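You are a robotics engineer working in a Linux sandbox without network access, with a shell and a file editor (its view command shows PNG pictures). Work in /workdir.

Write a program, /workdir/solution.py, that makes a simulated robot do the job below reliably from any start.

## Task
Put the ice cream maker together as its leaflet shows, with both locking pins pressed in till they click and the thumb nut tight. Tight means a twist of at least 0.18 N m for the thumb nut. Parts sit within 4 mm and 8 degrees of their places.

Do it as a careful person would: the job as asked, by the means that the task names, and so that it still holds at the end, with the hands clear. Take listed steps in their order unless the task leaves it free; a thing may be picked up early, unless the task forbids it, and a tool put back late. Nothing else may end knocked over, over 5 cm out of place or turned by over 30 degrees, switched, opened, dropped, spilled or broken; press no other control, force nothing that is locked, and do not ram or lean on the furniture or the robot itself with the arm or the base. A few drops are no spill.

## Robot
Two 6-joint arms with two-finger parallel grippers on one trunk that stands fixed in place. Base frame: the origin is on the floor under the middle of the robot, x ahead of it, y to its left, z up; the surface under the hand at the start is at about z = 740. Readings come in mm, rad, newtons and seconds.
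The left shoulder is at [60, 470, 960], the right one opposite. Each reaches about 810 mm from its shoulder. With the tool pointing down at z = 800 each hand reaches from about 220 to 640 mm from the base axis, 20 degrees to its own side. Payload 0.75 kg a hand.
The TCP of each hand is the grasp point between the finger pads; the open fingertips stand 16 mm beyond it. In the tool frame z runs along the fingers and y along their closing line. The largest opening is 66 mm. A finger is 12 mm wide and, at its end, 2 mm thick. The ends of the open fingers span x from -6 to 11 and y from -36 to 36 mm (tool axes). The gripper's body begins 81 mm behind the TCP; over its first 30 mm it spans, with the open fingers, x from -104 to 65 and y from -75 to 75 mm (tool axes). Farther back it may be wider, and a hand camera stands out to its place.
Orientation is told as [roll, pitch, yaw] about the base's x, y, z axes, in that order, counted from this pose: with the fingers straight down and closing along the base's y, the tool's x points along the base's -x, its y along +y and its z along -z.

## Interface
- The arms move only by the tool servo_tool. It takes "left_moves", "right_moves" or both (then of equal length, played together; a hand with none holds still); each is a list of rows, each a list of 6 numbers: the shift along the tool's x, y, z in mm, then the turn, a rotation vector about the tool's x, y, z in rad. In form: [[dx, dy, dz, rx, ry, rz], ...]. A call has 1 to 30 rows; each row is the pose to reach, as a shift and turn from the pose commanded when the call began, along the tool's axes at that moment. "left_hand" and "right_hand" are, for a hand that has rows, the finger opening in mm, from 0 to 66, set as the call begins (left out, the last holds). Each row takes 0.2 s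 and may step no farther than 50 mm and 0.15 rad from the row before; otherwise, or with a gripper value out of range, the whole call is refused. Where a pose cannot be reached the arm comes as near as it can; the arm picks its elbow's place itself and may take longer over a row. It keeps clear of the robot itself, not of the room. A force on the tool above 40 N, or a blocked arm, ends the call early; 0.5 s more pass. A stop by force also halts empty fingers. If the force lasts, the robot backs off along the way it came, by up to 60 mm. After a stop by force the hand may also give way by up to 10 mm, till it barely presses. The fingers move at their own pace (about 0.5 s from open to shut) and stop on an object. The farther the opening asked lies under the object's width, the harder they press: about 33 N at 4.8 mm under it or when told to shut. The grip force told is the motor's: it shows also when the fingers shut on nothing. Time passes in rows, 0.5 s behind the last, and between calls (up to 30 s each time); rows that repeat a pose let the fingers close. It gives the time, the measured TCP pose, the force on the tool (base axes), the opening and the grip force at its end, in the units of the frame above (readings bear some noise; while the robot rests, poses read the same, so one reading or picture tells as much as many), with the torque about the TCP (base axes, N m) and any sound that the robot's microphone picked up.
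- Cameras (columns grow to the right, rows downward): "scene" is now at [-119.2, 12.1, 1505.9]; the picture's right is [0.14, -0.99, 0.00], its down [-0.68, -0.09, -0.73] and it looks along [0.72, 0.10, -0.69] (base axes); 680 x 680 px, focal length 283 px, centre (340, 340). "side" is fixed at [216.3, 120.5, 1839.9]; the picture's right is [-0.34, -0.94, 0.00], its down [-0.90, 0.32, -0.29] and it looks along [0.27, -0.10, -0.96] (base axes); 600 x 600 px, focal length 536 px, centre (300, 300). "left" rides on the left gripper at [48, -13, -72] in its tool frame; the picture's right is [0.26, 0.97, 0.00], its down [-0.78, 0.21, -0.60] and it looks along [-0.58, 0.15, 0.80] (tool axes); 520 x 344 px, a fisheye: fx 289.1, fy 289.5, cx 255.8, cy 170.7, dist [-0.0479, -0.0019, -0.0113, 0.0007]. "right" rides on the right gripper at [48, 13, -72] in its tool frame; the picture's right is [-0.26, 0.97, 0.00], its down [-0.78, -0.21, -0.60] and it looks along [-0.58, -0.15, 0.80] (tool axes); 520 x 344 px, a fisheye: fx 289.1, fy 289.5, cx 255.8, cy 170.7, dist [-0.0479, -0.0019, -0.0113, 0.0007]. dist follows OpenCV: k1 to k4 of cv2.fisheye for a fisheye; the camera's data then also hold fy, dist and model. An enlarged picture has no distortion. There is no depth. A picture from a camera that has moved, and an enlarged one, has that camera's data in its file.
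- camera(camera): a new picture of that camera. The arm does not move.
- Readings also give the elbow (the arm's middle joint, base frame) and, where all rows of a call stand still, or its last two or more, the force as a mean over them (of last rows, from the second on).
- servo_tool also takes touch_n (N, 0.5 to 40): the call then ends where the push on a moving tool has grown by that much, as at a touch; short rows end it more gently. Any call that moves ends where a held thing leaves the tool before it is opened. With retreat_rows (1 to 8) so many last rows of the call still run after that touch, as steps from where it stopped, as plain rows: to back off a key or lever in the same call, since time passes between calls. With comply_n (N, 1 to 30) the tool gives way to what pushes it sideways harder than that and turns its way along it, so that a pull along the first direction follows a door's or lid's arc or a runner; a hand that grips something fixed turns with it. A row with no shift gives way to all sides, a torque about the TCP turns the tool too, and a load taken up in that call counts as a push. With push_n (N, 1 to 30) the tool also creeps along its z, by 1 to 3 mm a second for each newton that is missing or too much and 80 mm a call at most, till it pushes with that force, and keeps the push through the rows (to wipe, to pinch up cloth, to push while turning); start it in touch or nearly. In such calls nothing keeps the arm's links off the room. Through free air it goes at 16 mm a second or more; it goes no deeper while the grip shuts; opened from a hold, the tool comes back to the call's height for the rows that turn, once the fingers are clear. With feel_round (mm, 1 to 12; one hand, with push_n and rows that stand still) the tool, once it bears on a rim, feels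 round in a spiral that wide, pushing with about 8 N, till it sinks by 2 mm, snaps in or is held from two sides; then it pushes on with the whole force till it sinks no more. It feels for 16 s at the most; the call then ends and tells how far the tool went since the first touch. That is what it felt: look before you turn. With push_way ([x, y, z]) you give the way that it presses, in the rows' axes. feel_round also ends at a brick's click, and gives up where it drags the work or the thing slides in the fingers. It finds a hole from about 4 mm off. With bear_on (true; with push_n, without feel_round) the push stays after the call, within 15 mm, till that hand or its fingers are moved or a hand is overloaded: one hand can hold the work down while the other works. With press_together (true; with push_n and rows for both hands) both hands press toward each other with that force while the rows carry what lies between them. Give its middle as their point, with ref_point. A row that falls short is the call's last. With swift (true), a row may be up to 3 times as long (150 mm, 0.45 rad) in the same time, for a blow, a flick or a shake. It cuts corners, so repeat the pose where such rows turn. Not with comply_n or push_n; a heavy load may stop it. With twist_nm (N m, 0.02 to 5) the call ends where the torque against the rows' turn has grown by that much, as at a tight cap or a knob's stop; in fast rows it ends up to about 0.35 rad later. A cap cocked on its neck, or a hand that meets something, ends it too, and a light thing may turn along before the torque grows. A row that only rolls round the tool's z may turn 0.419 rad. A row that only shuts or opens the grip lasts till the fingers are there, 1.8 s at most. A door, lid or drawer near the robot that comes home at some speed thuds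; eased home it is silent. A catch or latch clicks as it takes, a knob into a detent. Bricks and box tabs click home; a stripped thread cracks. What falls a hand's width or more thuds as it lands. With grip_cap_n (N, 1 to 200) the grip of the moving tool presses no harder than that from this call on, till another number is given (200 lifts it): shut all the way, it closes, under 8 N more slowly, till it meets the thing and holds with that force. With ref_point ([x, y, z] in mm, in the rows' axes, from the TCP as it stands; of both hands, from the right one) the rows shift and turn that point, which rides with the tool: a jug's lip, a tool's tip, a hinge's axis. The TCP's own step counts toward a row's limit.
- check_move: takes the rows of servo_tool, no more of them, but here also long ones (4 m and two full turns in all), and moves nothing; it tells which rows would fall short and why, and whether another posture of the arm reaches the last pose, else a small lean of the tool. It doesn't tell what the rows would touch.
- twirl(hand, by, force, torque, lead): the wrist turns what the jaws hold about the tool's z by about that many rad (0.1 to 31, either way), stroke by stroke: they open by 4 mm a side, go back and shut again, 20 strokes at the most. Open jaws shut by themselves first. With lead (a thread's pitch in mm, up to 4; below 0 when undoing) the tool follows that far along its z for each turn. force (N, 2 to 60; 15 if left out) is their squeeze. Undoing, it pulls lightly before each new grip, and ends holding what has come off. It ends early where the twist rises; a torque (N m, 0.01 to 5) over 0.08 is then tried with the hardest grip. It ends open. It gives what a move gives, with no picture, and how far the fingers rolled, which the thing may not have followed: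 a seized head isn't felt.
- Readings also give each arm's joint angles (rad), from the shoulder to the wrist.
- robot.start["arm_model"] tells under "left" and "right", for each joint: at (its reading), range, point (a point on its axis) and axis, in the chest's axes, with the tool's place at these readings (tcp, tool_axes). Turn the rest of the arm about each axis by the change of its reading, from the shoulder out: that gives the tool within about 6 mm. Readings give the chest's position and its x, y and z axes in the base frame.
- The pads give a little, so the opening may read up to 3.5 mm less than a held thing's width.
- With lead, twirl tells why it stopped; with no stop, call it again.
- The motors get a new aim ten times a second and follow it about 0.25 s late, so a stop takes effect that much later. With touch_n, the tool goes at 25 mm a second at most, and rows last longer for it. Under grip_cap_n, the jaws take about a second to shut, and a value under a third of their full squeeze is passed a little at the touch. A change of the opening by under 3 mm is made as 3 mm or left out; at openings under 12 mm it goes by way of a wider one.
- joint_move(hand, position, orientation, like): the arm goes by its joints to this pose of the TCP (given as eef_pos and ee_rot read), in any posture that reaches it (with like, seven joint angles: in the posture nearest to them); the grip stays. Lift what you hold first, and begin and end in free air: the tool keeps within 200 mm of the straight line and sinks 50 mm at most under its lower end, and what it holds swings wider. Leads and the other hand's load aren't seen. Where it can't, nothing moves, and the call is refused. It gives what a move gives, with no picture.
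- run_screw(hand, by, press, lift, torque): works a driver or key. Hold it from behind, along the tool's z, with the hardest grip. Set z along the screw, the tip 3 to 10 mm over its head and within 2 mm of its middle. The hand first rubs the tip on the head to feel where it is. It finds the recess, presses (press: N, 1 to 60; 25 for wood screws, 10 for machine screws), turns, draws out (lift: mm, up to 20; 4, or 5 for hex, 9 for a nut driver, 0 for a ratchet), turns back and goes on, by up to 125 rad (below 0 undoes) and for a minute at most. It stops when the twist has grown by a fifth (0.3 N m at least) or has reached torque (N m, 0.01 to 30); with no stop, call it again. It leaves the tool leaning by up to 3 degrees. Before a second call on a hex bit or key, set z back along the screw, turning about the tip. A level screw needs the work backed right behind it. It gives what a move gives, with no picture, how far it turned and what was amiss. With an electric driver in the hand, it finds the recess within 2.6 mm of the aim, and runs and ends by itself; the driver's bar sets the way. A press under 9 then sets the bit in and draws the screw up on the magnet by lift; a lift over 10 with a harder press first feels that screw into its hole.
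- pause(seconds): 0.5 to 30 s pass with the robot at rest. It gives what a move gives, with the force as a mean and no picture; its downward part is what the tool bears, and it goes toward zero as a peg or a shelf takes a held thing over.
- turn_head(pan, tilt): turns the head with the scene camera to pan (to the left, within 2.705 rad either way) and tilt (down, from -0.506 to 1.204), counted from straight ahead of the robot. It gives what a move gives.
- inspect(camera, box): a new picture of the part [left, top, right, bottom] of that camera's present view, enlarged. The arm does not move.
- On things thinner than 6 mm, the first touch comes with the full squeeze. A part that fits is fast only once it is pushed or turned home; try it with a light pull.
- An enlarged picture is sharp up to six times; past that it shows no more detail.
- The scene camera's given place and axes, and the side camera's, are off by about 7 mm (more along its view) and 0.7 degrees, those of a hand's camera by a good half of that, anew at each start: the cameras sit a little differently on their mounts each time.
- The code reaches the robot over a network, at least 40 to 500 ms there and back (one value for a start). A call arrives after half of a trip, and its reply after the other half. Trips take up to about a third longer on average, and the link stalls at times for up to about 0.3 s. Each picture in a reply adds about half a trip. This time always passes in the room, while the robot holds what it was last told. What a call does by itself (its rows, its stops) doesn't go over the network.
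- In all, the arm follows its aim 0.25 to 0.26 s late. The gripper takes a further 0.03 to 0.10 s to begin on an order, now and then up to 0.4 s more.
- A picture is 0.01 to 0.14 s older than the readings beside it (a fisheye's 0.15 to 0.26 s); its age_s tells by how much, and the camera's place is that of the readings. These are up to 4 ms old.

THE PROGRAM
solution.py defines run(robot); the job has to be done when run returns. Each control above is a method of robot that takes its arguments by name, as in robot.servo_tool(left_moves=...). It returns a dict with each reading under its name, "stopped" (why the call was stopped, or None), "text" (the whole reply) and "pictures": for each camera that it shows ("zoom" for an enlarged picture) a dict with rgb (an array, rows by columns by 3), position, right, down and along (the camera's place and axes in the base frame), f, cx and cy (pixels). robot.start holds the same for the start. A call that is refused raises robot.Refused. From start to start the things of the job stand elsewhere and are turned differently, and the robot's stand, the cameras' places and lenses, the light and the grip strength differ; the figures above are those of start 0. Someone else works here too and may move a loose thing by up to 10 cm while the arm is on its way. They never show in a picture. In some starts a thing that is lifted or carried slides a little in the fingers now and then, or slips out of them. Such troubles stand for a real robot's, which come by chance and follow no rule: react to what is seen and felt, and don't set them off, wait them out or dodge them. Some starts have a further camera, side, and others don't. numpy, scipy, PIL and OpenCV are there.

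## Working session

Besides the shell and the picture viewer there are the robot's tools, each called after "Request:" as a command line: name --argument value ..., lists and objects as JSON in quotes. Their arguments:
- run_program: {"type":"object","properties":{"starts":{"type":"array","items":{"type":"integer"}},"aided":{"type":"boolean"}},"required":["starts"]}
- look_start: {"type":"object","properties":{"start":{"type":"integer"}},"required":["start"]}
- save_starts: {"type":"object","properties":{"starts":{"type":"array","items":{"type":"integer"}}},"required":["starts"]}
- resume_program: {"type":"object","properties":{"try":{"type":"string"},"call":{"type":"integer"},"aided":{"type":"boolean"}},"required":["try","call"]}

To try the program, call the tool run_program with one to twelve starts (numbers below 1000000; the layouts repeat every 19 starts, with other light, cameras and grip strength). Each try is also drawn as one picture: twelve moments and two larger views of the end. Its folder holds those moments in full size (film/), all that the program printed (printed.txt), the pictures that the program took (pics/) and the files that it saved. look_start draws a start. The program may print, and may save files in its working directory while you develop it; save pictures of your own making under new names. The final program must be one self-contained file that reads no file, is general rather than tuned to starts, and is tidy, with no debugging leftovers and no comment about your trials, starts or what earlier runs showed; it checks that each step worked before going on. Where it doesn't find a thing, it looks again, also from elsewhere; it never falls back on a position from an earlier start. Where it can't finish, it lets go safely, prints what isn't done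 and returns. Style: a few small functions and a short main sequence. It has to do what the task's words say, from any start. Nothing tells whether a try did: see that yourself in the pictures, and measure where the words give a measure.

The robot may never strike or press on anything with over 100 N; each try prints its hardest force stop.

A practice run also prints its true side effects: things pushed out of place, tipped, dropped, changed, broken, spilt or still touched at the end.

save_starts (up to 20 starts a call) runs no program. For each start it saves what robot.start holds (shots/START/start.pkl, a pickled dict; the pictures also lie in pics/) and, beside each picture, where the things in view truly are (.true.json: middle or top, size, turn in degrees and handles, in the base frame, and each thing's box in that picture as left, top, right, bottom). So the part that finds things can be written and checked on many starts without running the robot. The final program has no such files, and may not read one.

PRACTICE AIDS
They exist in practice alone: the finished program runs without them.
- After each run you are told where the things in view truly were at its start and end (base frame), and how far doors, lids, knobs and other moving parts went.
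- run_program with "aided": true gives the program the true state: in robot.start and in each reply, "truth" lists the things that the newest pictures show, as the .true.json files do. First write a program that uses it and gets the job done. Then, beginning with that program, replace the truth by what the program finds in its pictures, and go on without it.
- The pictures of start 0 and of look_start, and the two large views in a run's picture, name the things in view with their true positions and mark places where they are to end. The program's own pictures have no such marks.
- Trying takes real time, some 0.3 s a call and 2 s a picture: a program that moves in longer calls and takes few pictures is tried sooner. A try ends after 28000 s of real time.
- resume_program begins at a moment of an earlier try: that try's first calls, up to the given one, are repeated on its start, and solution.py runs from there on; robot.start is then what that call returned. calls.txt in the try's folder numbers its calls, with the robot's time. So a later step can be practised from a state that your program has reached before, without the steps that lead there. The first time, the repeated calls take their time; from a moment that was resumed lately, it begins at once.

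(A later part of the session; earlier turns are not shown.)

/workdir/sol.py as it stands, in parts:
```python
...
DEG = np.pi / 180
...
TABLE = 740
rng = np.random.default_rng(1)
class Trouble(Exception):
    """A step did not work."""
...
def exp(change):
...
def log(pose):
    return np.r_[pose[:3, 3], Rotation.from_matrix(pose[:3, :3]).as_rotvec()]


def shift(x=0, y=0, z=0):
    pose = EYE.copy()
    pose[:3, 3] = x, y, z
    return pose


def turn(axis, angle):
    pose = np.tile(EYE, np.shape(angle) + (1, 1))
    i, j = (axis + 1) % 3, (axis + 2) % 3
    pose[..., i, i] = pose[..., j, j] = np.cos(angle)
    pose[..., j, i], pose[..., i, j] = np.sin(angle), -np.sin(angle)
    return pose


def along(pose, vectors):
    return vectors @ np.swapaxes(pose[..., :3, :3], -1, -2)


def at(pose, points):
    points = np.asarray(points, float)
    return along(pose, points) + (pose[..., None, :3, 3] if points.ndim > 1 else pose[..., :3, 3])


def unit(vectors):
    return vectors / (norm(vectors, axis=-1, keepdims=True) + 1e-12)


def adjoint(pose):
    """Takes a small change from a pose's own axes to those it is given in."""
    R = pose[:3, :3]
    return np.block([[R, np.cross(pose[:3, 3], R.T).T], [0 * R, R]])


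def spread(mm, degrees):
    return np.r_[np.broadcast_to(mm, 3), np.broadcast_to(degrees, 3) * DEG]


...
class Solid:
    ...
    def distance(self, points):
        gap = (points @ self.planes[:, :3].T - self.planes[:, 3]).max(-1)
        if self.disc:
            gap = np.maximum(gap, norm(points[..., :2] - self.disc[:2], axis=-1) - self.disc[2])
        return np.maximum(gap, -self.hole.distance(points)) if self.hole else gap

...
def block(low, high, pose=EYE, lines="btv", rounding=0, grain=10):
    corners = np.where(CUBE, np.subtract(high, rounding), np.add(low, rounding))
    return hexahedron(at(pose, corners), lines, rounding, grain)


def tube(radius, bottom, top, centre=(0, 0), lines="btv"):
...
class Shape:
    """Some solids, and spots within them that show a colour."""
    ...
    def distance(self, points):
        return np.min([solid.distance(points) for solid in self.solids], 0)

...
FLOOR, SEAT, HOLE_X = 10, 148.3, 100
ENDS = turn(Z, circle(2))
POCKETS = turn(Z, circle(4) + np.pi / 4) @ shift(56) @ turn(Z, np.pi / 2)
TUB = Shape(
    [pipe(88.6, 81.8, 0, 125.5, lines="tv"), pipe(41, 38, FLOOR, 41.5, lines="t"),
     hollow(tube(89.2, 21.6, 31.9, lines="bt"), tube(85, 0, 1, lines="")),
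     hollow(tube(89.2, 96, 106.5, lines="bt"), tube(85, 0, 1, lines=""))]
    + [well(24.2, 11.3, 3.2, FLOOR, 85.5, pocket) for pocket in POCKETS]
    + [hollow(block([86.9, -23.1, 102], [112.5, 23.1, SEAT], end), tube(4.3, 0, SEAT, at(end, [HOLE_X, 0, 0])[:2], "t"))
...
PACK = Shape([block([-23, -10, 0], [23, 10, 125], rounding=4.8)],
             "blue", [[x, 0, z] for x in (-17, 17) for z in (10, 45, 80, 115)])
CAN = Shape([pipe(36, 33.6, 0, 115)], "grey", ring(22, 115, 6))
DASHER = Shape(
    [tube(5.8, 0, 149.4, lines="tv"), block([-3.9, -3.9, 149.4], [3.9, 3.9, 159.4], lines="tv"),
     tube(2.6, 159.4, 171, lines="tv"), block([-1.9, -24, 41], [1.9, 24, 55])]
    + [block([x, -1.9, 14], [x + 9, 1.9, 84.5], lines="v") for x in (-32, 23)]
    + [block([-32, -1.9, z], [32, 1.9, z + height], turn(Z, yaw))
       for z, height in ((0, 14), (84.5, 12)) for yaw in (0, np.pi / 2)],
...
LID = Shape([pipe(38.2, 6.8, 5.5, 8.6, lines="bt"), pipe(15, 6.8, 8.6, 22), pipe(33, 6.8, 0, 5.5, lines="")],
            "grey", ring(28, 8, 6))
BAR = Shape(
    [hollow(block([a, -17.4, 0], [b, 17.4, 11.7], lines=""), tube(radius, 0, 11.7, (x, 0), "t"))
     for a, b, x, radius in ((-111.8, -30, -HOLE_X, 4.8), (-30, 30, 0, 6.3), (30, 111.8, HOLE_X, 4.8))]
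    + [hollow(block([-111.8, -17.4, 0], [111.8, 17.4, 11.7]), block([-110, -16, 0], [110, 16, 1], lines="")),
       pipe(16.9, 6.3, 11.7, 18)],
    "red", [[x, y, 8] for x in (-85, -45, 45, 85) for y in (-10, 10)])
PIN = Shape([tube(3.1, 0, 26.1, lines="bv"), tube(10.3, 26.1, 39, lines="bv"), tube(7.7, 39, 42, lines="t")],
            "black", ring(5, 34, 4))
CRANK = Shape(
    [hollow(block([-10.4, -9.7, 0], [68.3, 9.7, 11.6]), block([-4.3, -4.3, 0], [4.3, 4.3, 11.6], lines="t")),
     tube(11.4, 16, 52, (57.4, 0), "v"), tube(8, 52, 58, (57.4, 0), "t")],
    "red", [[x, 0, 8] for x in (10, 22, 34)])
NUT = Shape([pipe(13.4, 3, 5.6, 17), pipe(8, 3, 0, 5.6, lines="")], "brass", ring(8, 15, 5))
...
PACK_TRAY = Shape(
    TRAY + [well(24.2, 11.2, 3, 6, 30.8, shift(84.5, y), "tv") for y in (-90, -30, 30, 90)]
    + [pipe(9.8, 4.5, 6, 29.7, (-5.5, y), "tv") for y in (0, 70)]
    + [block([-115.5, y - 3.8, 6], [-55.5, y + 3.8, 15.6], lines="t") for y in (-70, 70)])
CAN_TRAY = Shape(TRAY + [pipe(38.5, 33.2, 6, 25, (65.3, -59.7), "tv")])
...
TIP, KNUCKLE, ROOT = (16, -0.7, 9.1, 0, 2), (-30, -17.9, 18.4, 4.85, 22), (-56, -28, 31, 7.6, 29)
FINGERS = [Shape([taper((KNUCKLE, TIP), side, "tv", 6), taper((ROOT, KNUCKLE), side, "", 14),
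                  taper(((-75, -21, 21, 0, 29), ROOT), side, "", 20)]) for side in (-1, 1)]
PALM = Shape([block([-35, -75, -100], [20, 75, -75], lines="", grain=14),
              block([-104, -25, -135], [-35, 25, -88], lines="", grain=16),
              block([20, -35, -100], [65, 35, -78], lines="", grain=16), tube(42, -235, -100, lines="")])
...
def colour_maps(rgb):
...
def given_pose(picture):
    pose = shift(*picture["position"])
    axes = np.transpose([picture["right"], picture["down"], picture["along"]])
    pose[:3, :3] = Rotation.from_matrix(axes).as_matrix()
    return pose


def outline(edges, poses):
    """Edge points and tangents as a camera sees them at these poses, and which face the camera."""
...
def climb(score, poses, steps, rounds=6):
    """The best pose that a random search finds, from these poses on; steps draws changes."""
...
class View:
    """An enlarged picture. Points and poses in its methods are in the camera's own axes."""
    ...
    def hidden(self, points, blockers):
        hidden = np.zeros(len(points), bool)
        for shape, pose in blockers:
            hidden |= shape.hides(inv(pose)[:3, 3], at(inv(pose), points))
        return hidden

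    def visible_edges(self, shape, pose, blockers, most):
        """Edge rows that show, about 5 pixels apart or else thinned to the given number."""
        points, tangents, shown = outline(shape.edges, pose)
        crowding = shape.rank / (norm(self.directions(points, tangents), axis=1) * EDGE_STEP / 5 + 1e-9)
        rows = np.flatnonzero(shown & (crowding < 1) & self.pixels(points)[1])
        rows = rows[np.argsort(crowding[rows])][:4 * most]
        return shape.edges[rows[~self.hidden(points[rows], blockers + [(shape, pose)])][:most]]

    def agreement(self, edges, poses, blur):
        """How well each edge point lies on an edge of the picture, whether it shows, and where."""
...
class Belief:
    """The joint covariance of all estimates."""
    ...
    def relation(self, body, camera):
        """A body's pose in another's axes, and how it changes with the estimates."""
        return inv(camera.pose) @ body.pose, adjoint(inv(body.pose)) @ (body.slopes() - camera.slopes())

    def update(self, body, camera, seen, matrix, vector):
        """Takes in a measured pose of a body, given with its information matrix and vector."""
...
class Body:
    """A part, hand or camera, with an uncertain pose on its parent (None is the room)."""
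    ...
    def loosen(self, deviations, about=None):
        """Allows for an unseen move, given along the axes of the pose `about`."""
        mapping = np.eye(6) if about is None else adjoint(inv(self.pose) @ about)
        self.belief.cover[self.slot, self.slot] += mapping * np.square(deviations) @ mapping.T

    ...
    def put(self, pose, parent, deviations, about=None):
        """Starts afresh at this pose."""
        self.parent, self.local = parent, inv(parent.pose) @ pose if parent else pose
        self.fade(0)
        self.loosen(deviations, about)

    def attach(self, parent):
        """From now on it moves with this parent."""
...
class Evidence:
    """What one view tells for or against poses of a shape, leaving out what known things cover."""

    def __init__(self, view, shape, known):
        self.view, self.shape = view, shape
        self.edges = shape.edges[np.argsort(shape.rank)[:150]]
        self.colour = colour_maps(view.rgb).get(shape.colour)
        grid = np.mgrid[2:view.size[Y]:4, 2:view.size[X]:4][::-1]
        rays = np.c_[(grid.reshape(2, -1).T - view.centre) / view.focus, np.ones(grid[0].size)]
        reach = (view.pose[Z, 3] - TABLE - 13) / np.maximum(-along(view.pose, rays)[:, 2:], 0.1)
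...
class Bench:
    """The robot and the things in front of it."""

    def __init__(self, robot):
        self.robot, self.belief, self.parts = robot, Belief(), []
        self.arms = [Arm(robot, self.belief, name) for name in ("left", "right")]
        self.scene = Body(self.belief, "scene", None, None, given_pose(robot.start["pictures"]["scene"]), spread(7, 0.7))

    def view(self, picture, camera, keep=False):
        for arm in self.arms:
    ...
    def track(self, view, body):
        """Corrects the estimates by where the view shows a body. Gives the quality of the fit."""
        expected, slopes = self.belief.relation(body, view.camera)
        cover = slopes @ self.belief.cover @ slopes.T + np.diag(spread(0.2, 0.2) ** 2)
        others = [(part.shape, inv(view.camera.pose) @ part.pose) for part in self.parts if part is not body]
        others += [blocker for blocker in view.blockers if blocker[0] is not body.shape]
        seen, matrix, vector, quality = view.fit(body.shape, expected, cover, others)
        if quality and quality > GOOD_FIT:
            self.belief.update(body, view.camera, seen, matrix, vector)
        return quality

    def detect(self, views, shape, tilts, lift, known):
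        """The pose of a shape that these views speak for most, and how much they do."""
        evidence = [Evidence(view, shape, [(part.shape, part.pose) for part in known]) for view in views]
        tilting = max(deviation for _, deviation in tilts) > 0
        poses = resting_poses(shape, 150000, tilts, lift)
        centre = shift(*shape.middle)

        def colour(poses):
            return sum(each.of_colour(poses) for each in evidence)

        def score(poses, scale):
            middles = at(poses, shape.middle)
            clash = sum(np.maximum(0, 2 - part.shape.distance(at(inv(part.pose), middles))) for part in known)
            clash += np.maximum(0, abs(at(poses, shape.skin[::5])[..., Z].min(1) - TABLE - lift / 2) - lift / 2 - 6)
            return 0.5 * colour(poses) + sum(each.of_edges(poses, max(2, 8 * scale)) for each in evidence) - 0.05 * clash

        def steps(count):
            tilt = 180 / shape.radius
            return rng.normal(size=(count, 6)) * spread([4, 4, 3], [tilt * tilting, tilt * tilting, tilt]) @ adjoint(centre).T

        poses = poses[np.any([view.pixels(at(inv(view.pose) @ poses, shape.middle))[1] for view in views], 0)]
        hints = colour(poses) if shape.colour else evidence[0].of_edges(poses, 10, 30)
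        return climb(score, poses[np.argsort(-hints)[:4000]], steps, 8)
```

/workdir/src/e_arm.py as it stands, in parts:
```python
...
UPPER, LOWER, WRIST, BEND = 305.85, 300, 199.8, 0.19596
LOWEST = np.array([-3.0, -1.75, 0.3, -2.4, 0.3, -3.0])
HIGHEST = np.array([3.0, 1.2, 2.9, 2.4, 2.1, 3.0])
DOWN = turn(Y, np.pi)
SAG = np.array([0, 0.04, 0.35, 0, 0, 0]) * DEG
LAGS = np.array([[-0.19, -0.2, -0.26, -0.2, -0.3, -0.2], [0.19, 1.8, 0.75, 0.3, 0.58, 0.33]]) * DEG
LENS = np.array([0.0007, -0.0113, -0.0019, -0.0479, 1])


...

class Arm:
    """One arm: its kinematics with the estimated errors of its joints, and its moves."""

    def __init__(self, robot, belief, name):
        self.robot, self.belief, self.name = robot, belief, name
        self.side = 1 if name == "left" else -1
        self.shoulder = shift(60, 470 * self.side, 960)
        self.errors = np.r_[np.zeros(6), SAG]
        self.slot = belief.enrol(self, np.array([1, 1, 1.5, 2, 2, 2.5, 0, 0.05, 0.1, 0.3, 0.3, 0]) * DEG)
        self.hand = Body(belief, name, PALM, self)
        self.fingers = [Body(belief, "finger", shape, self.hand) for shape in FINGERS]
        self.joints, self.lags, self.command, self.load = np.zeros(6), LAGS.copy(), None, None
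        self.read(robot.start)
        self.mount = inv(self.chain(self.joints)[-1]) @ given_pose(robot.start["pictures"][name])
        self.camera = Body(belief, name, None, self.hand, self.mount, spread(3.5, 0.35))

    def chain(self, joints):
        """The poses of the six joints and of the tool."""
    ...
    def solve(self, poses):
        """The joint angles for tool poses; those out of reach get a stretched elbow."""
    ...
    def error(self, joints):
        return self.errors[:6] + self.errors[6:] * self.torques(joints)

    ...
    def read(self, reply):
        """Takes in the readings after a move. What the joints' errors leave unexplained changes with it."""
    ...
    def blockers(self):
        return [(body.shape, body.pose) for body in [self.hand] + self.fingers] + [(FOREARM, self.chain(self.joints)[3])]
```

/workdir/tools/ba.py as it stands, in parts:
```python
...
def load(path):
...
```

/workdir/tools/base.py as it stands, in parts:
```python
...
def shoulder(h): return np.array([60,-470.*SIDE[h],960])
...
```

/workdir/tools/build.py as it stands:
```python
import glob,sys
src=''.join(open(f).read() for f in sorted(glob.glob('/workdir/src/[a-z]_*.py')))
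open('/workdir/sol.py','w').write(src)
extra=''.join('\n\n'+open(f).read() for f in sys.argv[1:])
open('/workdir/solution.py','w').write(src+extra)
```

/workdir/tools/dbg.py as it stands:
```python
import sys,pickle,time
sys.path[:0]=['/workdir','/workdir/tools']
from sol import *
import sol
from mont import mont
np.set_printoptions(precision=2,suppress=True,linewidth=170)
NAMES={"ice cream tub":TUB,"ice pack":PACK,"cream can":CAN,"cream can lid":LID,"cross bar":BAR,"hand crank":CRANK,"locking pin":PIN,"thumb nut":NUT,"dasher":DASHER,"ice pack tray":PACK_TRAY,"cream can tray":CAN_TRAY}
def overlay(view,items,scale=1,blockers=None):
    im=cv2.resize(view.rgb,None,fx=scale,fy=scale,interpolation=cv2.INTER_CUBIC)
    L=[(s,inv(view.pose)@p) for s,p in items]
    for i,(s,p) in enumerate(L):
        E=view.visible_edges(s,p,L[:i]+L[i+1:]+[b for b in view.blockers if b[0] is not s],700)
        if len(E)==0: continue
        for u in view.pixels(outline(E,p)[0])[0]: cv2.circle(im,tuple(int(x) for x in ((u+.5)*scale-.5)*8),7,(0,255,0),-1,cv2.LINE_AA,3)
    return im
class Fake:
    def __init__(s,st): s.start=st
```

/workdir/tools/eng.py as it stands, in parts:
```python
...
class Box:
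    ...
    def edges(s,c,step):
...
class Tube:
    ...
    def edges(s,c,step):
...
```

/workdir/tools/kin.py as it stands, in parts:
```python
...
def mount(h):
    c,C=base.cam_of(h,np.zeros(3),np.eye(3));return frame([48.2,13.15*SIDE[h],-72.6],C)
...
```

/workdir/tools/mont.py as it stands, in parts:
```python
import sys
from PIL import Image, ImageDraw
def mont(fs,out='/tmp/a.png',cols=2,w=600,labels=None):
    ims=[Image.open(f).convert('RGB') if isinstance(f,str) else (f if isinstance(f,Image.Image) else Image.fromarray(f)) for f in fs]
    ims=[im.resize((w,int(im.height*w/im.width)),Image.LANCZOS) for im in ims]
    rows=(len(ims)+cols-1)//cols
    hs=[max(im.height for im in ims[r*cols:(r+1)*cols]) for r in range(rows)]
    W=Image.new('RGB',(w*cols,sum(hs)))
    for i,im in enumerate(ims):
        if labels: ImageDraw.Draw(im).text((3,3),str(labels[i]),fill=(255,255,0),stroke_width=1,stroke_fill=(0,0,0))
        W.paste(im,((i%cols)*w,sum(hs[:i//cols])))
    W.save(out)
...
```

```bash
cd /workdir && df -h . | tail -1 && python3 - <<'E'
p='src/e_arm.py';s=open(p).read()
s=s.replace("LOWEST = np.array([-3.0, -1.75, 0.3, -2.4, 0.3, -3.0])","LOWEST = np.array([-2.2, -1.7, 0.5, -2.3, 0.3, -2.95])")
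s=s.replace("HIGHEST = np.array([3.0, 1.2, 2.9, 2.4, 2.1, 3.0])","HIGHEST = np.array([2.2, 1.2, 2.8, 2.3, 2.1, 2.95])")
s=s.replace("SAG = np.array([0, 0.04, 0.35, 0, 0, 0]) * DEG","SAG = np.array([0, 0.02, 0.3, 0, 0, 0]) * DEG")
s=s.replace("LENS = np.array([0.0007, -0.0113, -0.0019, -0.0479, 1])\n","")
s=s.replace('''class Arm:
''','''def strain(joints):
    """A cost for joint angles near their limits, and a prohibitive one beyond them."""
    room = np.minimum(joints - LOWEST, HIGHEST - joints)
    return (np.exp(-np.maximum(room, 0) / [0.1, 0.1, 0.25, 0.3, 0.2, 0.1]) + 100 * (room < 0)).sum(-1)


def line(start, end, step):
    """Poses on the straight way to the end, at most this far apart."""
    change = log(inv(start) @ end)
    count = int(max(norm(change[:3]), 250 * norm(change[3:])) / step) + 1
    return start @ exp(np.outer(np.arange(1, count + 1) / count, change))


class Arm:
''')
s=s.rstrip('\n')+'''

    def subdivide(self, path, mm, rad):
        """The path of joint angles without its start, and with no step of the tool over these."""
        tools, finer = self.chain(path)[-1], []
        for start, end, step in zip(path, path[1:], inv(tools[:-1]) @ tools[1:]):
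            count = int(max(norm(step[:3, 3]) / mm, norm(log(step)[3:]) / rad, abs(end - start).max() / 0.2)) + 1
            finer.extend(np.linspace(start, end, count + 1)[1:])
        return np.array(finer)

    def call(self, control, **arguments):
        reply = getattr(self.robot, control)(**arguments)
        self.read(reply)
        return reply

    def send(self, commands, opening=None, **options):
        """Commands these joint angles in turn, as rows of the tool."""
        commands = self.subdivide(np.vstack([self.command, commands]), 46, 0.13)
        if opening is not None:
            options[self.name + "_hand"] = float(opening)
        for first in range(0, len(commands), 20):
            some = commands[first:first + 20]
            rows = [log(pose).tolist() for pose in inv(self.chain(self.command)[-1]) @ self.chain(some)[-1]]
            reply = self.call("servo_tool", **{self.name + "_moves": rows}, **options)
            self.command = self.joints - self.lags.mean(0) if reply["stopped"] else some[-1]
            if reply["stopped"]:
                raise Trouble(f"the {self.name} arm stopped: {reply['stopped']}")
        return reply

    def move(self, path, opening=None, free=True):
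        """Takes the joints along a path. Each is commanded ahead by the lag that friction gives it,
        and left slack at the end. A move through free air tells how great the lags now are."""
        slack, half = self.lags.mean(0), (self.lags[0] - self.lags[1]) / 2
        reached, way, commands = self.joints, np.zeros(6), []
        for joints in path:
            moves = abs(joints - reached) > 0.03 * DEG
            way = np.where(moves, np.sign(joints - reached), way)
            if not commands:
                commands.append(reached - slack - way * half)
            reached = np.where(moves, joints, reached)
            commands.append(reached - slack - way * half)
        reply = self.send(commands + commands[-1:] * 2 + [reached - slack], opening)
        if free:
            self.lags += 0.7 * np.array([way > 0, way < 0]) * np.clip(self.joints - reached, -DEG, DEG)
        return reply

    def joints_for(self, pose):
        """The readings at which the hand truly has this pose."""
        joints = self.solve(pose @ inv(self.hand.local))
        return joints - self.error(joints)

    def follow(self, poses, opening=None, free=True):
        return self.move([self.joints_for(pose) for pose in poses], opening, free)

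    def go(self, pose, step=12, opening=None, free=True):
        return self.follow(line(self.hand.pose, pose, step), opening, free)

    def grip(self, opening):
        return self.send([self.command] * 3, opening)

    def rest_pose(self):
        return shift(300, 560 * self.side, 1080) @ DOWN

    def reset(self):
        """Goes to rest by the joints, which also makes the commanded pose known."""
        pose = self.rest_pose()
        self.call("joint_move", hand=self.name, position=pose[:3, 3].tolist(), orientation=[0, 0, 0])
        self.command, self.lags = self.solve(pose), LAGS.copy()


'''
open(p,'w').write(s)
E
cat > src/f_bench.py <<'E'
# ---------------------------------------------------------------- finding things

GOOD_FIT = 0.5
LENS = [0.0007, -0.0113, -0.0019, -0.0479, 1]
WIDE = [100, 0, 420, 240]
UPRIGHT = [(0, 0)]
TILTS = {BAR: [(0, 3), (0, 15)], PIN: [(105, 6), (90, 10), (0, 8)], NUT: [(0, 2), (0, 25)]}
NAMES = {TUB: "tub", CAN: "can", PACK: "ice pack", DASHER: "dasher", LID: "lid", BAR: "cross bar", PIN: "locking pin",
         CRANK: "crank", NUT: "thumb nut", PACK_TRAY: "tray", CAN_TRAY: "tray"}
ON_TABLE = (TUB, PACK_TRAY, CAN_TRAY)


def lift_of(shape):
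    """How far over the table a shape's lowest point may lie."""
    return 0 if shape in ON_TABLE else 16 if shape is BAR else 7


def resting_poses(shape, places):
    """Random poses in which a shape may lie with its middle over these places."""
    tilts = TILTS.get(shape, UPRIGHT)
    mean, deviation = np.transpose(tilts)[:, rng.integers(len(tilts), size=1000)]
    yaw, spin = rng.uniform(-np.pi, np.pi, 1000), rng.choice(circle(4), 1000)
    poses = turn(Z, yaw) @ turn(X, rng.normal(mean, deviation) * DEG) @ turn(Z, spin) @ shift(*-shape.middle)
    poses[:, Z, 3] -= at(poses, shape.skin)[..., Z].min(1)
    poses = np.resize(poses, (len(places), 4, 4))
    poses[:, :3, 3] += np.c_[places, TABLE + rng.uniform(-1, lift_of(shape) + 1, len(places))]
    return poses


class Evidence:
    """What one view tells for or against poses of a shape, leaving out what known things cover."""

    def __init__(self, view, shape, known):
        self.view, self.shape, self.into_view = view, shape, inv(view.pose)
        self.edges = shape.edges[np.argsort(shape.rank)[:150]]
        self.blockers = view.blockers + [(part.shape, self.into_view @ part.pose) for part in known]
        grid = np.mgrid[2:view.size[Y]:4, 2:view.size[X]:4][::-1]
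        rays = np.c_[(grid.reshape(2, -1).T - view.centre) / view.focus, np.ones(grid[0].size)]
        reach = (view.pose[Z, 3] - TABLE - 13) / np.maximum(-along(view.pose, rays)[:, 2:], 0.1)
        covered = view.hidden(rays * reach, self.blockers).reshape(grid[0].shape)
        self.free = cv2.dilate(cv2.resize(covered.astype(np.uint8), view.size), np.ones((5, 5))) == 0
        self.clutter = cv2.blur((1 / (1 + (view.distances / 2) ** 2)).mean(0), (41, 41))
        if shape.colour:
            colour = colour_maps(view.rgb)[shape.colour] * self.free
            size = int(3 * shape.radius * view.focus / np.median(reach))
            self.colour = colour - cv2.blur(colour, (size, size))

    def lookup(self, points):
        pixels, inside = self.view.pixels(points)
        column, row = np.moveaxis(np.rint(pixels).astype(int), -1, 0)
        return (row, column), inside & self.free[row, column]

    def of_colour(self, poses):
        if not self.shape.colour:
            return 0
        where, free = self.lookup(at(self.into_view @ poses, self.shape.spots))
        return ((self.colour[where] - 0.3) * free).mean(1)

    def of_edges(self, poses, blur, count=150):
        agree, shown, points = self.view.agreement(self.edges[:count], self.into_view @ poses, blur)
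        where, free = self.lookup(points)
        chance = 0.15 + self.clutter[where] * np.sqrt(blur / 2)
        return ((agree - chance) * shown * free).sum(1) / np.maximum(shown.sum(1), 0.4 * count)

    def of_fit(self, pose):
        """Up to 1 if the shape fits here, and below 0 if it does not; less if little of it shows."""
        pose = self.into_view @ pose
        quality = self.view.fit(self.shape, pose, np.diag(spread(1.5, 2) ** 2), self.blockers)[-1]
        if quality is None:
            return 0
        shown = self.lookup(outline(self.edges, pose)[0])[1].mean()
        return (quality - 0.55) / 0.45 * min(1, 0.2 + 1.3 * shown)


def detect(views, shape, known):
    """The pose of a shape that these views speak for most, and how much they do."""
    evidence = [Evidence(view, shape, known) for view in views]
    lift, swing = lift_of(shape), 180 / shape.radius
    step = spread([4, 4, 3], [swing * (shape in TILTS)] * 2 + [swing])

    def likeliest(places, count):
        poses = resting_poses(shape, places)
        hints = sum(each.of_colour(poses) if shape.colour else each.of_edges(poses, 10, 30) for each in evidence)
        return poses[np.argsort(-hints)[:count]]

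    def score(poses, scale):
        middles, lowest = at(poses, shape.middle), at(poses, shape.skin[::5])[..., Z].min(1)
        clash = sum(np.maximum(0, 2 - part.shape.distance(at(inv(part.pose), middles))) for part in known)
        clash += np.maximum(0, abs(lowest - TABLE - lift / 2) - lift / 2 - (10 if shape in ON_TABLE + (PIN,) else 3))
        return sum(0.6 * each.of_colour(poses) + each.of_edges(poses, max(2, 8 * scale)) for each in evidence) - 0.05 * clash

    def steps(count):
        return rng.normal(size=(count, 6)) * step @ adjoint(shift(*shape.middle)).T

    places = rng.uniform([180, -620], [700, 620], (100000, 2))
    seen = [view.pixels(at(inv(view.pose), np.c_[places, np.full(len(places), TABLE)]))[1] for view in views]
    places = at(likeliest(places[np.any(seen, 0)], 5000), shape.middle)[:, :2]
    results = []
    while len(places) and len(results) < 8 and not any(support > 0.4 * len(views) for _, support in results):
        pose, value = climb(score, likeliest(rng.normal(places[0], 12, (12000, 2)), 1500), steps, 8)
        results.append((pose, (value + sum(each.of_fit(pose) for each in evidence)) / 2))
        places = places[norm(places - places[0], axis=1) > 25]
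    return max(results, key=lambda result: result[1])


# ---------------------------------------------------------------- the work place

ROOM = Shape([block([0, -900, 600], [1000, 900, TABLE], lines="", grain=2000),
              block([-300, -600, 600], [165, 600, 835], lines="", grain=2000),
              block([725, -330, 600], [1000, 330, 1005], lines="", grain=2000)])
BASE = Shape([tube(75, -130, 60, lines="")])
RAISE = np.array([0, -1, 0, 0, 0.8, 0])


def gripper_points(opening):
    """Points on the gripper, and the room to leave round each: the more, the farther from the tips."""
    points = np.vstack([PALM.skin] + [finger.skin + [0, side * opening / 2, 0] for side, finger in zip((-1, 1), FINGERS)])
    return points, 0.07 * (TIP[0] - points[:, Z])


class Bench:
    """The robot and the things in front of it."""

    def __init__(self, robot):
        self.robot, self.belief, self.parts = robot, Belief(), []
        self.arms = [Arm(robot, self.belief, name) for name in ("left", "right")]
        self.scene = Body(self.belief, "scene", None, None, given_pose(robot.start["pictures"]["scene"]), spread(7, 0.7))

    def window(self, camera, points):
        """The box in a camera's picture that holds these points."""
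        lens, points = self.robot.start["pictures"][camera.name], at(inv(camera.pose), points)
        angle = np.arctan2(norm(points[:, :2], axis=1), points[:, Z]).clip(0, 1.2)
        radius = angle * np.polyval(LENS, angle ** 2) if "dist" in lens else np.tan(angle)
        pixels = unit(points[:, :2]) * radius[:, None] * lens["f"] + [lens["cx"], lens["cy"]]
        size = np.array(lens["rgb"].shape[1::-1])
        half = np.clip(np.ptp(pixels, axis=0).max() / 2 + 5, size[X] / 12, 125 if "dist" in lens else 300)
        middle = np.clip((pixels.min(0) + pixels.max(0)) / 2, half, size - half)
        return np.r_[middle - half, middle + half].astype(int).tolist()

    def look(self, camera, points=None, keep=False):
        """A view of these points, or a wide one. One to keep stays of use after the camera has moved."""
        box = WIDE if points is None else self.window(camera, points)
        picture = self.robot.inspect(camera=camera.name, box=box)["pictures"]["zoom"]
        for arm in self.arms:
            if camera is arm.camera:
                arm.joints = arm.solve(given_pose(picture) @ inv(arm.mount))
        if keep:
            camera = Body(self.belief, camera.name, parent=camera)
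            camera.attach(None)
        view = View(picture, camera)
        view.blockers = [(shape, inv(view.pose) @ pose) for arm in self.arms for shape, pose in arm.blockers()]
        return view

    def track(self, view, body):
        """Corrects the estimates by where the view shows a body. Gives the quality of the fit."""
        expected, slopes = self.belief.relation(body, view.camera)
        cover = slopes @ self.belief.cover @ slopes.T + np.diag(spread(0.2, 0.2) ** 2)
        others = [(part.shape, inv(view.pose) @ part.pose) for part in self.parts if part is not body]
        others += [blocker for blocker in view.blockers if blocker[0] is not body.shape]
        seen, matrix, vector, quality = view.fit(body.shape, expected, cover, others)
        if quality and quality > GOOD_FIT:
            self.belief.update(body, view.camera, seen, matrix, vector)
        return quality

    def find(self, shape, views):
        """Adds a part of this shape that the views show and that is not known yet; None if there is none."""
        pose, support = detect(views, shape, self.parts)
        if support < 0.15 * len(views) + 0.1:
            return None
        part = Body(self.belief, NAMES[shape], shape)
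        self.lay(part, pose)
        self.parts.append(part)
        for view in views:
            self.track(view, part)
        return part

    def lay(self, part, pose):
        """Takes a part to lie at about this pose."""
        tilt = 8 if part.shape in TILTS else 0.2
        if part.shape in ON_TABLE:
            pose = shift(*pose[:2, 3], TABLE) @ turn(Z, np.arctan2(pose[Y, X], pose[X, X]))
        deviations = spread([10, 10, 0.3] if part.shape in ON_TABLE else 4, [tilt, tilt, 4])
        part.put(pose, None, deviations, shift(*at(pose, part.shape.middle)))

    def clearance(self, poses, points, margins, skip=None):
        """For each pose, the least room that these points have, riding on it, beyond their margins."""
        points = at(poses, points)
        room = ROOM.distance(points)
        things = [(part.shape, part.pose) for part in self.parts if part is not skip]
        for shape, pose in things + [(BASE, arm.shoulder) for arm in self.arms]:
            local = at(inv(pose), points)
            near = ((local > shape.low - 25) & (local < shape.high + 25)).all(-1)
            room[near] = np.minimum(room[near], shape.distance(local[near]))
        return (room - margins).min(-1)

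    def travel(self, arm, pose, opening=None):
        """Takes the hand to a pose by the joints, raised on the way as far as need be."""
        points, margins = gripper_points(max(arm.opening, opening or 0))
        if arm.load:
            points = np.vstack([points, at(arm.load.local, arm.load.shape.skin)])
            margins = np.r_[margins, np.zeros(len(arm.load.shape.skin))]
        start, end, best = arm.joints, arm.joints_for(pose), (np.inf, None)
        for up, down in sorted(itertools.product((0, 0.1, 0.2, 0.35, 0.55), repeat=2), key=sum):
            if up + down >= best[0]:
                break
            path = arm.subdivide(np.array([start, start + up * RAISE, end + down * RAISE, end]), 38, 0.115)
            hands = arm.chain(np.linspace(np.vstack([start, path[:-1]]), path, 3)[1:] + arm.error(end))[-1].reshape(-1, 4, 4)
            wanted = np.min([norm(hands[:, :3, 3] - place[:3, 3], axis=1) for place in (arm.hand.pose, pose)], 0) / 4
            lack = np.maximum(0, np.minimum(wanted, 18) - self.clearance(hands, points, margins, arm.load))
            best = min(best, (up + down + 0.1 * lack.max(), path), key=lambda option: option[0])
        arm.move(best[1], opening)

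    def park(self, arm):
        if norm(arm.hand.pose[:3, 3] - arm.rest_pose()[:3, 3]) > 50:
            self.travel(arm, arm.rest_pose())

    def survey(self, arm, target, heading, distance):
        """A wide view of a point from as straight above as the arm can, the hand turned to this heading."""
        poses = exp(rng.normal(size=(3000, 6)) * spread(0, [22, 22, 6])) @ turn(Z, heading) @ DOWN
        rays = along(poses @ arm.mount, unit(np.array([0, -0.3, 1])))
        poses[:, :3, 3] = target - distance * rays - at(poses, arm.mount[:3, 3])
        costs = strain(arm.solve(poses)) + 4 * rays[:, Z] + np.maximum(0, 985 - poses[:, Z, 3]) / 5
        self.travel(arm, poses[np.argmin(costs + np.maximum(0, poses[:, X, 3] - 580) / 10)], 66)
        view = self.look(arm.camera, keep=True)
        for part in self.parts:
            if part.shape in ON_TABLE:
                self.track(view, part)
        return view


E
cat > src/g_steps.py <<'E'
# ---------------------------------------------------------------- taking and placing

PAD = shift(3, 0, 10)


class Grasp:
    """A way to hold a part: the hand's pose on it, its width there, the play for the open fingers, a cost."""

    def __init__(self, pose, width, play, cost):
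        self.pose, self.width, self.opening, self.cost = pose, width, min(66, width + 2 * play), cost


def grasps(point, width, yaws, pitches=range(-40, 41, 8), plays=(8, 4), cost=0):
    """The grasps at a point, turned about the part's axis and leaning about the closing line."""
    return [Grasp(turn(Z, yaw) @ shift(*point) @ turn(Y, pitch * DEG) @ turn(Z, flip) @ DOWN @ inv(PAD),
                  width, play, cost + (pitch / max(pitches)) ** 2 + 2 / play)
            for yaw in yaws for pitch in pitches for flip in circle(2) for play in plays]


GRASPS = {
    TUB: grasps([HOLE_X, 0, 143], 46.2, circle(2), plays=[9]),
    CAN: grasps([0, 34.8, 100], 2.4, circle(24), plays=[8]),
    PACK: grasps([0, 0, 114], 20, [0]) + grasps([0, 0, 112], 46, [np.pi / 2], cost=0.2),
    DASHER: grasps([0, 0, 132], 11.6, circle(24) / 2, plays=[9]),
    LID: grasps([0, 0, 17.5], 30, circle(12) / 2, plays=[8]),
    BAR: grasps([0, 0, 8.5], 34.8, [0]),
    PIN: grasps([0, 0, 33.5], 20.6, circle(36) / 2, range(-100, 101, 10), (5, 2.5)),
    CRANK: grasps([8, 0, 8.5], 19.4, [0]),
    NUT: grasps([-3, 0, 13], 26.8, circle(24) / 2, plays=(7, 3.5)),
}
STAND_OFF = 50


def tightness(room):
    """A cost for little room."""
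    return 2 * np.exp(-np.maximum(room, 0) / 2) + 5 * np.maximum(-room, 0)


def reach_costs(bench, arm, hands, openings, rise, skip):
    """What it costs to bring the hand to each of these poses along its axis, and up or down by rise."""
    backed, raised = hands @ shift(z=-STAND_OFF), shift(z=rise) @ hands
    costs = np.max([strain(arm.solve(poses) - arm.errors[:6]) for poses in (hands, backed, raised)], 0)
    for opening in set(openings):
        some = np.flatnonzero((openings == opening) & (costs < 100))
        for chunk in np.array_split(some, len(some) // 100 + 1):
            ways = [hands[chunk], hands[chunk] @ shift(z=-12), hands[chunk] @ shift(z=-30), raised[chunk]]
            costs[chunk] += tightness(bench.clearance(np.array(ways), *gripper_points(opening), skip).min(0))
    return costs


def plan(bench, arm, part, goals, rise):
    """The cheapest grasp of a part and goal pose for it, and their cost."""
    options = GRASPS[part.shape]
    poses, openings = np.array([grasp.pose for grasp in options]), np.array([grasp.opening for grasp in options])
    costs = reach_costs(bench, arm, part.pose @ poses, openings, 40, None) + [grasp.cost for grasp in options]
    best = np.argsort(costs)[:max(8, 500 // len(goals))]
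    hands = (goals[:, None] @ poses[best]).reshape(-1, 4, 4)
    openings = np.resize([options[k].width + 8 for k in best], len(hands))
    totals = reach_costs(bench, arm, hands, openings, rise, part).reshape(len(goals), -1) + costs[best]
    totals += 0.05 * abs(arm.solve(hands)[:, 5].reshape(len(goals), -1) - arm.solve(part.pose @ poses[best])[:, 5])
    goal, grasp = np.unravel_index(totals.argmin(), totals.shape)
    return totals.min(), options[best[grasp]], goals[goal]


def around(point, radius):
    return np.asarray(point) + radius * np.r_[np.eye(3), -np.eye(3)]


def sees(bench, arm, part, radius):
    """Whether the hand's camera shows the part about where it is thought to be."""
    points = np.r_[at(part.pose, part.shape.skin), around(at(part.pose, part.shape.middle), radius)]
    view = bench.look(arm.camera, points)
    quality = bench.track(view, part)
    for body in bench.parts:
        if body.shape in ON_TABLE and body is not part:
            bench.track(view, body)
    return (quality or 0) > GOOD_FIT


def take(bench, arm, part, grasp):
    """Closes the hand on a part."""
    bench.travel(arm, part.pose @ grasp.pose @ shift(z=-STAND_OFF), grasp.opening)
    part.loosen(spread([1, 1, 0.1], [0, 0, 1]), shift(*part.pose[:3, 3]))
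    if not sees(bench, arm, part, 45):
        raise Trouble(f"the {part.name} is not where it was")
    arm.go(part.pose @ grasp.pose @ shift(z=-24))
    arm.go(part.pose @ grasp.pose, 8)
    for _ in range(2):
        if not sees(bench, arm, part, 30):
            raise Trouble(f"the {part.name} has moved")
        if norm(log(inv(arm.hand.pose) @ part.pose @ grasp.pose)[:3]) < 1.5:
            break
        arm.go(part.pose @ grasp.pose, 4)
    arm.grip(0)
    if not grasp.width - 5 < arm.opening < grasp.width + 3:
        raise Trouble(f"the {part.name} is not in the hand")
    part.attach(arm.hand)
    part.loosen(spread(1.5, 3), arm.hand.pose @ PAD)
    arm.load = part


def let_go(arm, parent, opening):
    """Opens the hand and draws it back; what it held now rests on the parent."""
    part, arm.load = arm.load, None
    part.attach(parent)
    arm.grip(opening)
    arm.go(arm.hand.pose @ shift(z=-STAND_OFF))
    return part


def glance(bench, arm, bodies, point, radius):
    """Corrects the bodies' poses by the hand's and the scene camera's views of a point; gives the best fits."""
    views = [bench.look(camera, around(point, radius)) for camera in (arm.camera, bench.scene)]
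    return np.max([[bench.track(view, body) or 0 for body in bodies] for view in views], 0)


def miss(part, goal):
    """How far a part is from its goal: sideways and in height."""
    x, y, z = (inv(goal) @ part.pose)[:3, 3]
    return np.hypot(x, y), z


def insert(bench, arm, base, seat, heights):
    """Lowers the held part to its seat on the base, by way of these heights, looking at each."""
    part = arm.load

    def hand_at(height):
        return base.pose @ shift(z=height) @ seat @ inv(part.local)

    def look(height):
        return glance(bench, arm, [base, part], at(base.pose @ seat, [0, 0, height + 30]), 70)

    bench.travel(arm, hand_at(heights[0]))
    part.loosen(spread(1.5, 2), arm.hand.pose @ PAD)
    look(heights[0])
    for height in heights[1:]:
        arm.go(hand_at(height), 8, free=height == heights[1])
        part.loosen(spread(0.2, 0.3), arm.hand.pose @ PAD)
        base.loosen(spread([0.3, 0.3, 0], [0, 0, 0.2]))
        look(height)


# ---------------------------------------------------------------- the job

def region(y_from, y_to):
    return [[x, y, z] for x, z in ((210, TABLE), (680, TABLE), (680, TABLE + 150)) for y in (y_from, y_to)]


def take_stock(bench):
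    """Finds the tub, the trays and the parts, and on the way learns the errors of arms and cameras."""
    for arm in bench.arms:
        arm.reset()
    tub = bench.find(TUB, [bench.look(bench.scene, region(-180, 200))])
    middle = tub.pose[Y, 3]
    for arm, tray, shapes in zip(bench.arms, (PACK_TRAY, CAN_TRAY), ([BAR] + [PACK] * 4 + [NUT, PIN, PIN], [CAN, LID, CRANK, DASHER])):
        views = [bench.look(bench.scene, region(middle + 90 * arm.side, middle + 480 * arm.side))]
        tray = bench.find(tray, views)
        views.append(bench.survey(arm, at(tub.pose, [0, 0, 70]), -0.8 * arm.side, 300))
        for finger in arm.fingers:
            bench.track(views[-1], finger)
        for heading, ahead in ((-1.4, -60), (1.0, 0), (-0.3, 100)):
            views.append(bench.survey(arm, tray.pose[:3, 3] + [ahead, 0, 20], heading * arm.side, 370))
        bench.park(arm)
        for shape in shapes:
            bench.find(shape, views[:1] + views[2:])
    return tub


def arm_for(bench, part):
    return min(bench.arms, key=lambda arm: norm(part.pose[:3, 3] - arm.shoulder[:3, 3]))


def draw_near(bench, tub):
    """Slides the tub by a bracket to where both hands reach over it, keeping clear of the other things."""
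    ends = np.array([shift(x, y) for x in range(300, 400, 15) for y in range(-90, 91, 15)])
    ends = ends @ shift(*-tub.pose[:2, 3]) @ tub.pose
    skin = TUB.skin[(TUB.skin[:, Z] > 5) & (norm(TUB.skin[:, :2], axis=1) > 85)]
    rooms = np.array([bench.clearance(line(tub.pose, end, 15)[1:] @ shift(z=5), skin, 0, tub).min(initial=25) for end in ends])
    reaches = np.max([norm((ends - arm.shoulder)[:, :2, 3], axis=1) for arm in bench.arms], 0)
    goal = ends[np.argmin(reaches / 20 + tightness(rooms / 3))]
    (_, grasp, _), arm = min(((plan(bench, arm, tub, goal[None], 0), arm) for arm in bench.arms), key=lambda option: option[0][0])
    take(bench, arm, tub, grasp)
    arm.go(goal @ inv(tub.local), 8, free=False)
    let_go(arm, None, grasp.opening)
    bench.lay(tub, tub.pose)
    glance(bench, arm, [tub], at(tub.pose, TUB.middle), 110)
    bench.park(arm)


def fit(bench, part, base, seats, heights):
    arm = arm_for(bench, part)
    cost, grasp, goal = plan(bench, arm, part, base.pose @ seats, heights[0])
    seat = inv(base.pose) @ goal
    take(bench, arm, part, grasp)
    arm.go(shift(z=40) @ arm.hand.pose, free=False)
    insert(bench, arm, base, seat, heights)
    let_go(arm, base, grasp.width + 8)
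    part.loosen(spread(1.5, 1))
    glance(bench, arm, [base, part], at(part.pose, part.shape.middle), 80)
    return arm


E
cat > tools/dev.py <<'E'
# ---- development hooks
import pickle as _pk, time as _time, io as _io, os as _os, traceback as _tb
np.set_printoptions(precision=2,suppress=True,linewidth=200)
_LOG=open('log.txt','w');_N={'call':0,'pic':0,'clock':0};_REC=[]
def note(*a,show=False):
    s=' '.join('%.2f'%x if isinstance(x,(float,np.floating)) else str(x) for x in a)
    _LOG.write('[%d %.0f] %s\n'%(_N['call'],_N['clock'],s));_LOG.flush()
    if show: print(s)
def d6(T): return log(T)*[1,1,1,57.3,57.3,57.3]
class Spy:
    def __init__(s,r): s.r=r;s.start=r.start;s.Refused=r.Refused;s.truth=r.start.get('truth')
    def __getattr__(s,k):
        def f(**kw):
            r=getattr(s.r,k)(**kw);_N['call']+=1;_N['clock']=r.get('clock',_N['clock'])
            if 'truth' in r: s.truth=r['truth']
            if k=='inspect': _N['pic']+=1
            q=dict(r);q['pictures']={n:{**p,'rgb':cv2.imencode('.png',p['rgb'])[1]} for n,p in r.get('pictures',{}).items()};_REC.append((k,kw,q))
            if r.get('stopped') or k not in('servo_tool','inspect','joint_move') or any(w in r['text'] for w in('sound','heard','click','thud')):
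                note('TEXT',k,[l for l in r['text'].split('\n') if not l.startswith(('left_','right_','chest','head','clock','truth'))][:6])
            return r
        return f
_track=Bench.track
def _t(self,view,body):
    p0=inv(view.pose)@body.pose;q=_track(self,view,body)
    if not hasattr(view,'n'): view.n=_N['pic'];view.im=view.rgb.copy()
    if q is not None:
        p=inv(view.pose)@body.pose;c=shift(*body.shape.middle)
        note('  pic',view.n,view.camera.name,'f%d'%view.focus,body.name,float(q),d6(inv(p0@c)@p@c))
        E=view.visible_edges(body.shape,p,[(x.shape,inv(view.pose)@x.pose) for x in self.parts if x is not body]+[b for b in view.blockers if b[0] is not body.shape],400)
        for u in view.pixels(outline(E,p)[0])[0] if len(E) else []: cv2.circle(view.im,tuple(int(x) for x in u*8),7,(0,255,0) if q>GOOD_FIT else (255,0,255),-1,cv2.LINE_AA,3)
    cv2.imwrite('v%03d.jpg'%view.n,view.im[...,::-1],[1,90]);return q
Bench.track=_t
_move=Arm.move
def _m(self,path,*a,**k):
    r=_move(self,path,*a,**k);T=self.chain(path[-1])[-1];H=self.chain(self.joints)[-1]
    note('move',self.name,len(path),self.hand.pose[:3,3].round(),'err',(H-T)[:3,3],'dq',np.degrees(self.joints-path[-1]),'F',r[self.name+'_ft_force'],'w',self.opening);return r
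Arm.move=_m
_grip=Arm.grip
def _g(self,o):
    r=_grip(self,o);note('grip',self.name,o,self.opening,r[self.name+'_grip_force'],r[self.name+'_ft_force']);return r
Arm.grip=_g
_detect=detect
def detect(views,shape,known):
    t=_time.time();p,s=_detect(views,shape,known);note('detect',NAMES[shape],len(views),float(s),at(p,shape.middle).round(),'tilt',round(np.degrees(np.arccos(min(1,p[2,2])))),'%.1fs'%(_time.time()-t));return p,s
_plan=plan
def plan(bench,arm,part,goals,rise,*a):
    t=_time.time();r=_plan(bench,arm,part,goals,rise,*a);g=r[1]
    note('plan',arm.name,part.name,'cost',float(r[0]),'w',g.width,g.opening,'pitch',round(np.degrees(np.arccos(-g.pose[2,2]))),'q',arm.solve(part.pose@g.pose),arm.solve(r[2]@g.pose),'%.1fs'%(_time.time()-t));return r
_glance=glance
def glance(bench,arm,bodies,*a,**k):
    r=_glance(bench,arm,bodies,*a,**k);tub=bench.parts[0]
    note('glance',r,[(b.name,d6(inv(tub.pose)@b.pose).round(1).tolist()) for b in bodies if b is not tub],'tub',d6(tub.pose).round(1))
    if arm.load: note('   inhand',d6(inv(DOWN)@arm.load.local))
    return r
_SH={k:v for k,v in list(globals().items()) if isinstance(v,Shape)};_SH.update(F0=FINGERS[0],F1=FINGERS[1])
class _P(_pk.Pickler):
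    def persistent_id(s,o):
        if isinstance(o,Spy): return 'robot'
        if isinstance(o,Shape): return [k for k,v in _SH.items() if v is o][0]
        if isinstance(o,type) and globals().get(o.__name__) is o: return 'class '+o.__name__
def checkpoint(name,state):
    with open('ck_%s.pkl'%name,'wb') as f: _P(f,2).dump(state)
    note('CHECKPOINT',name,'call',_N['call'])
def restore(path,robot):
    class U(_pk.Unpickler):
        def persistent_load(s,k): return robot if k=='robot' else globals()[k[6:]] if k.startswith('class ') else _SH[k]
    robot.start=_pk.load(open(_os.path.dirname(path)+'/rec.pkl','rb'))[0]
    return U(open(path,'rb')).load()
def guarded(main):
    def run(robot):
        robot=Spy(robot);t=_time.time()
        try: main(robot)
        except Exception: note(_tb.format_exc()[-900:],show=True)
        note('calls',_N['call'],'pics',_N['pic'],'clock',_N['clock'],'real %.0f'%(_time.time()-t),show=True)
        _pk.dump((robot.start,_REC),open('rec.pkl','wb'))
    return run
E
cat > e1.py <<'E'
@guarded
def run(robot):
    b=Bench(robot);tub=take_stock(b);checkpoint('stock',b)
    draw_near(b,tub);checkpoint('near',b)
    of=lambda s:[p for p in b.parts if p.shape is s]
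    arm=fit(b,of(CAN)[0],tub,shift(z=FLOOR)@turn(Z,circle(24)),[130,80,36,20,0]);b.park(arm);checkpoint('can',b)
    for k,p in enumerate(of(PACK)[:2]):
        arm=fit(b,p,tub,shift(z=FLOOR)@POCKETS[k]@ENDS,[135,82,65,0])
    b.park(arm);checkpoint('packs',b)
E
python3 tools/build.py tools/dev.py e1.py && python3 -c "import sol" && sed -i 's/^from sol import \*/from sol import */' tools/dbg.py
```

```text
/dev/vda        252G  2.1G   80G   3% /
```

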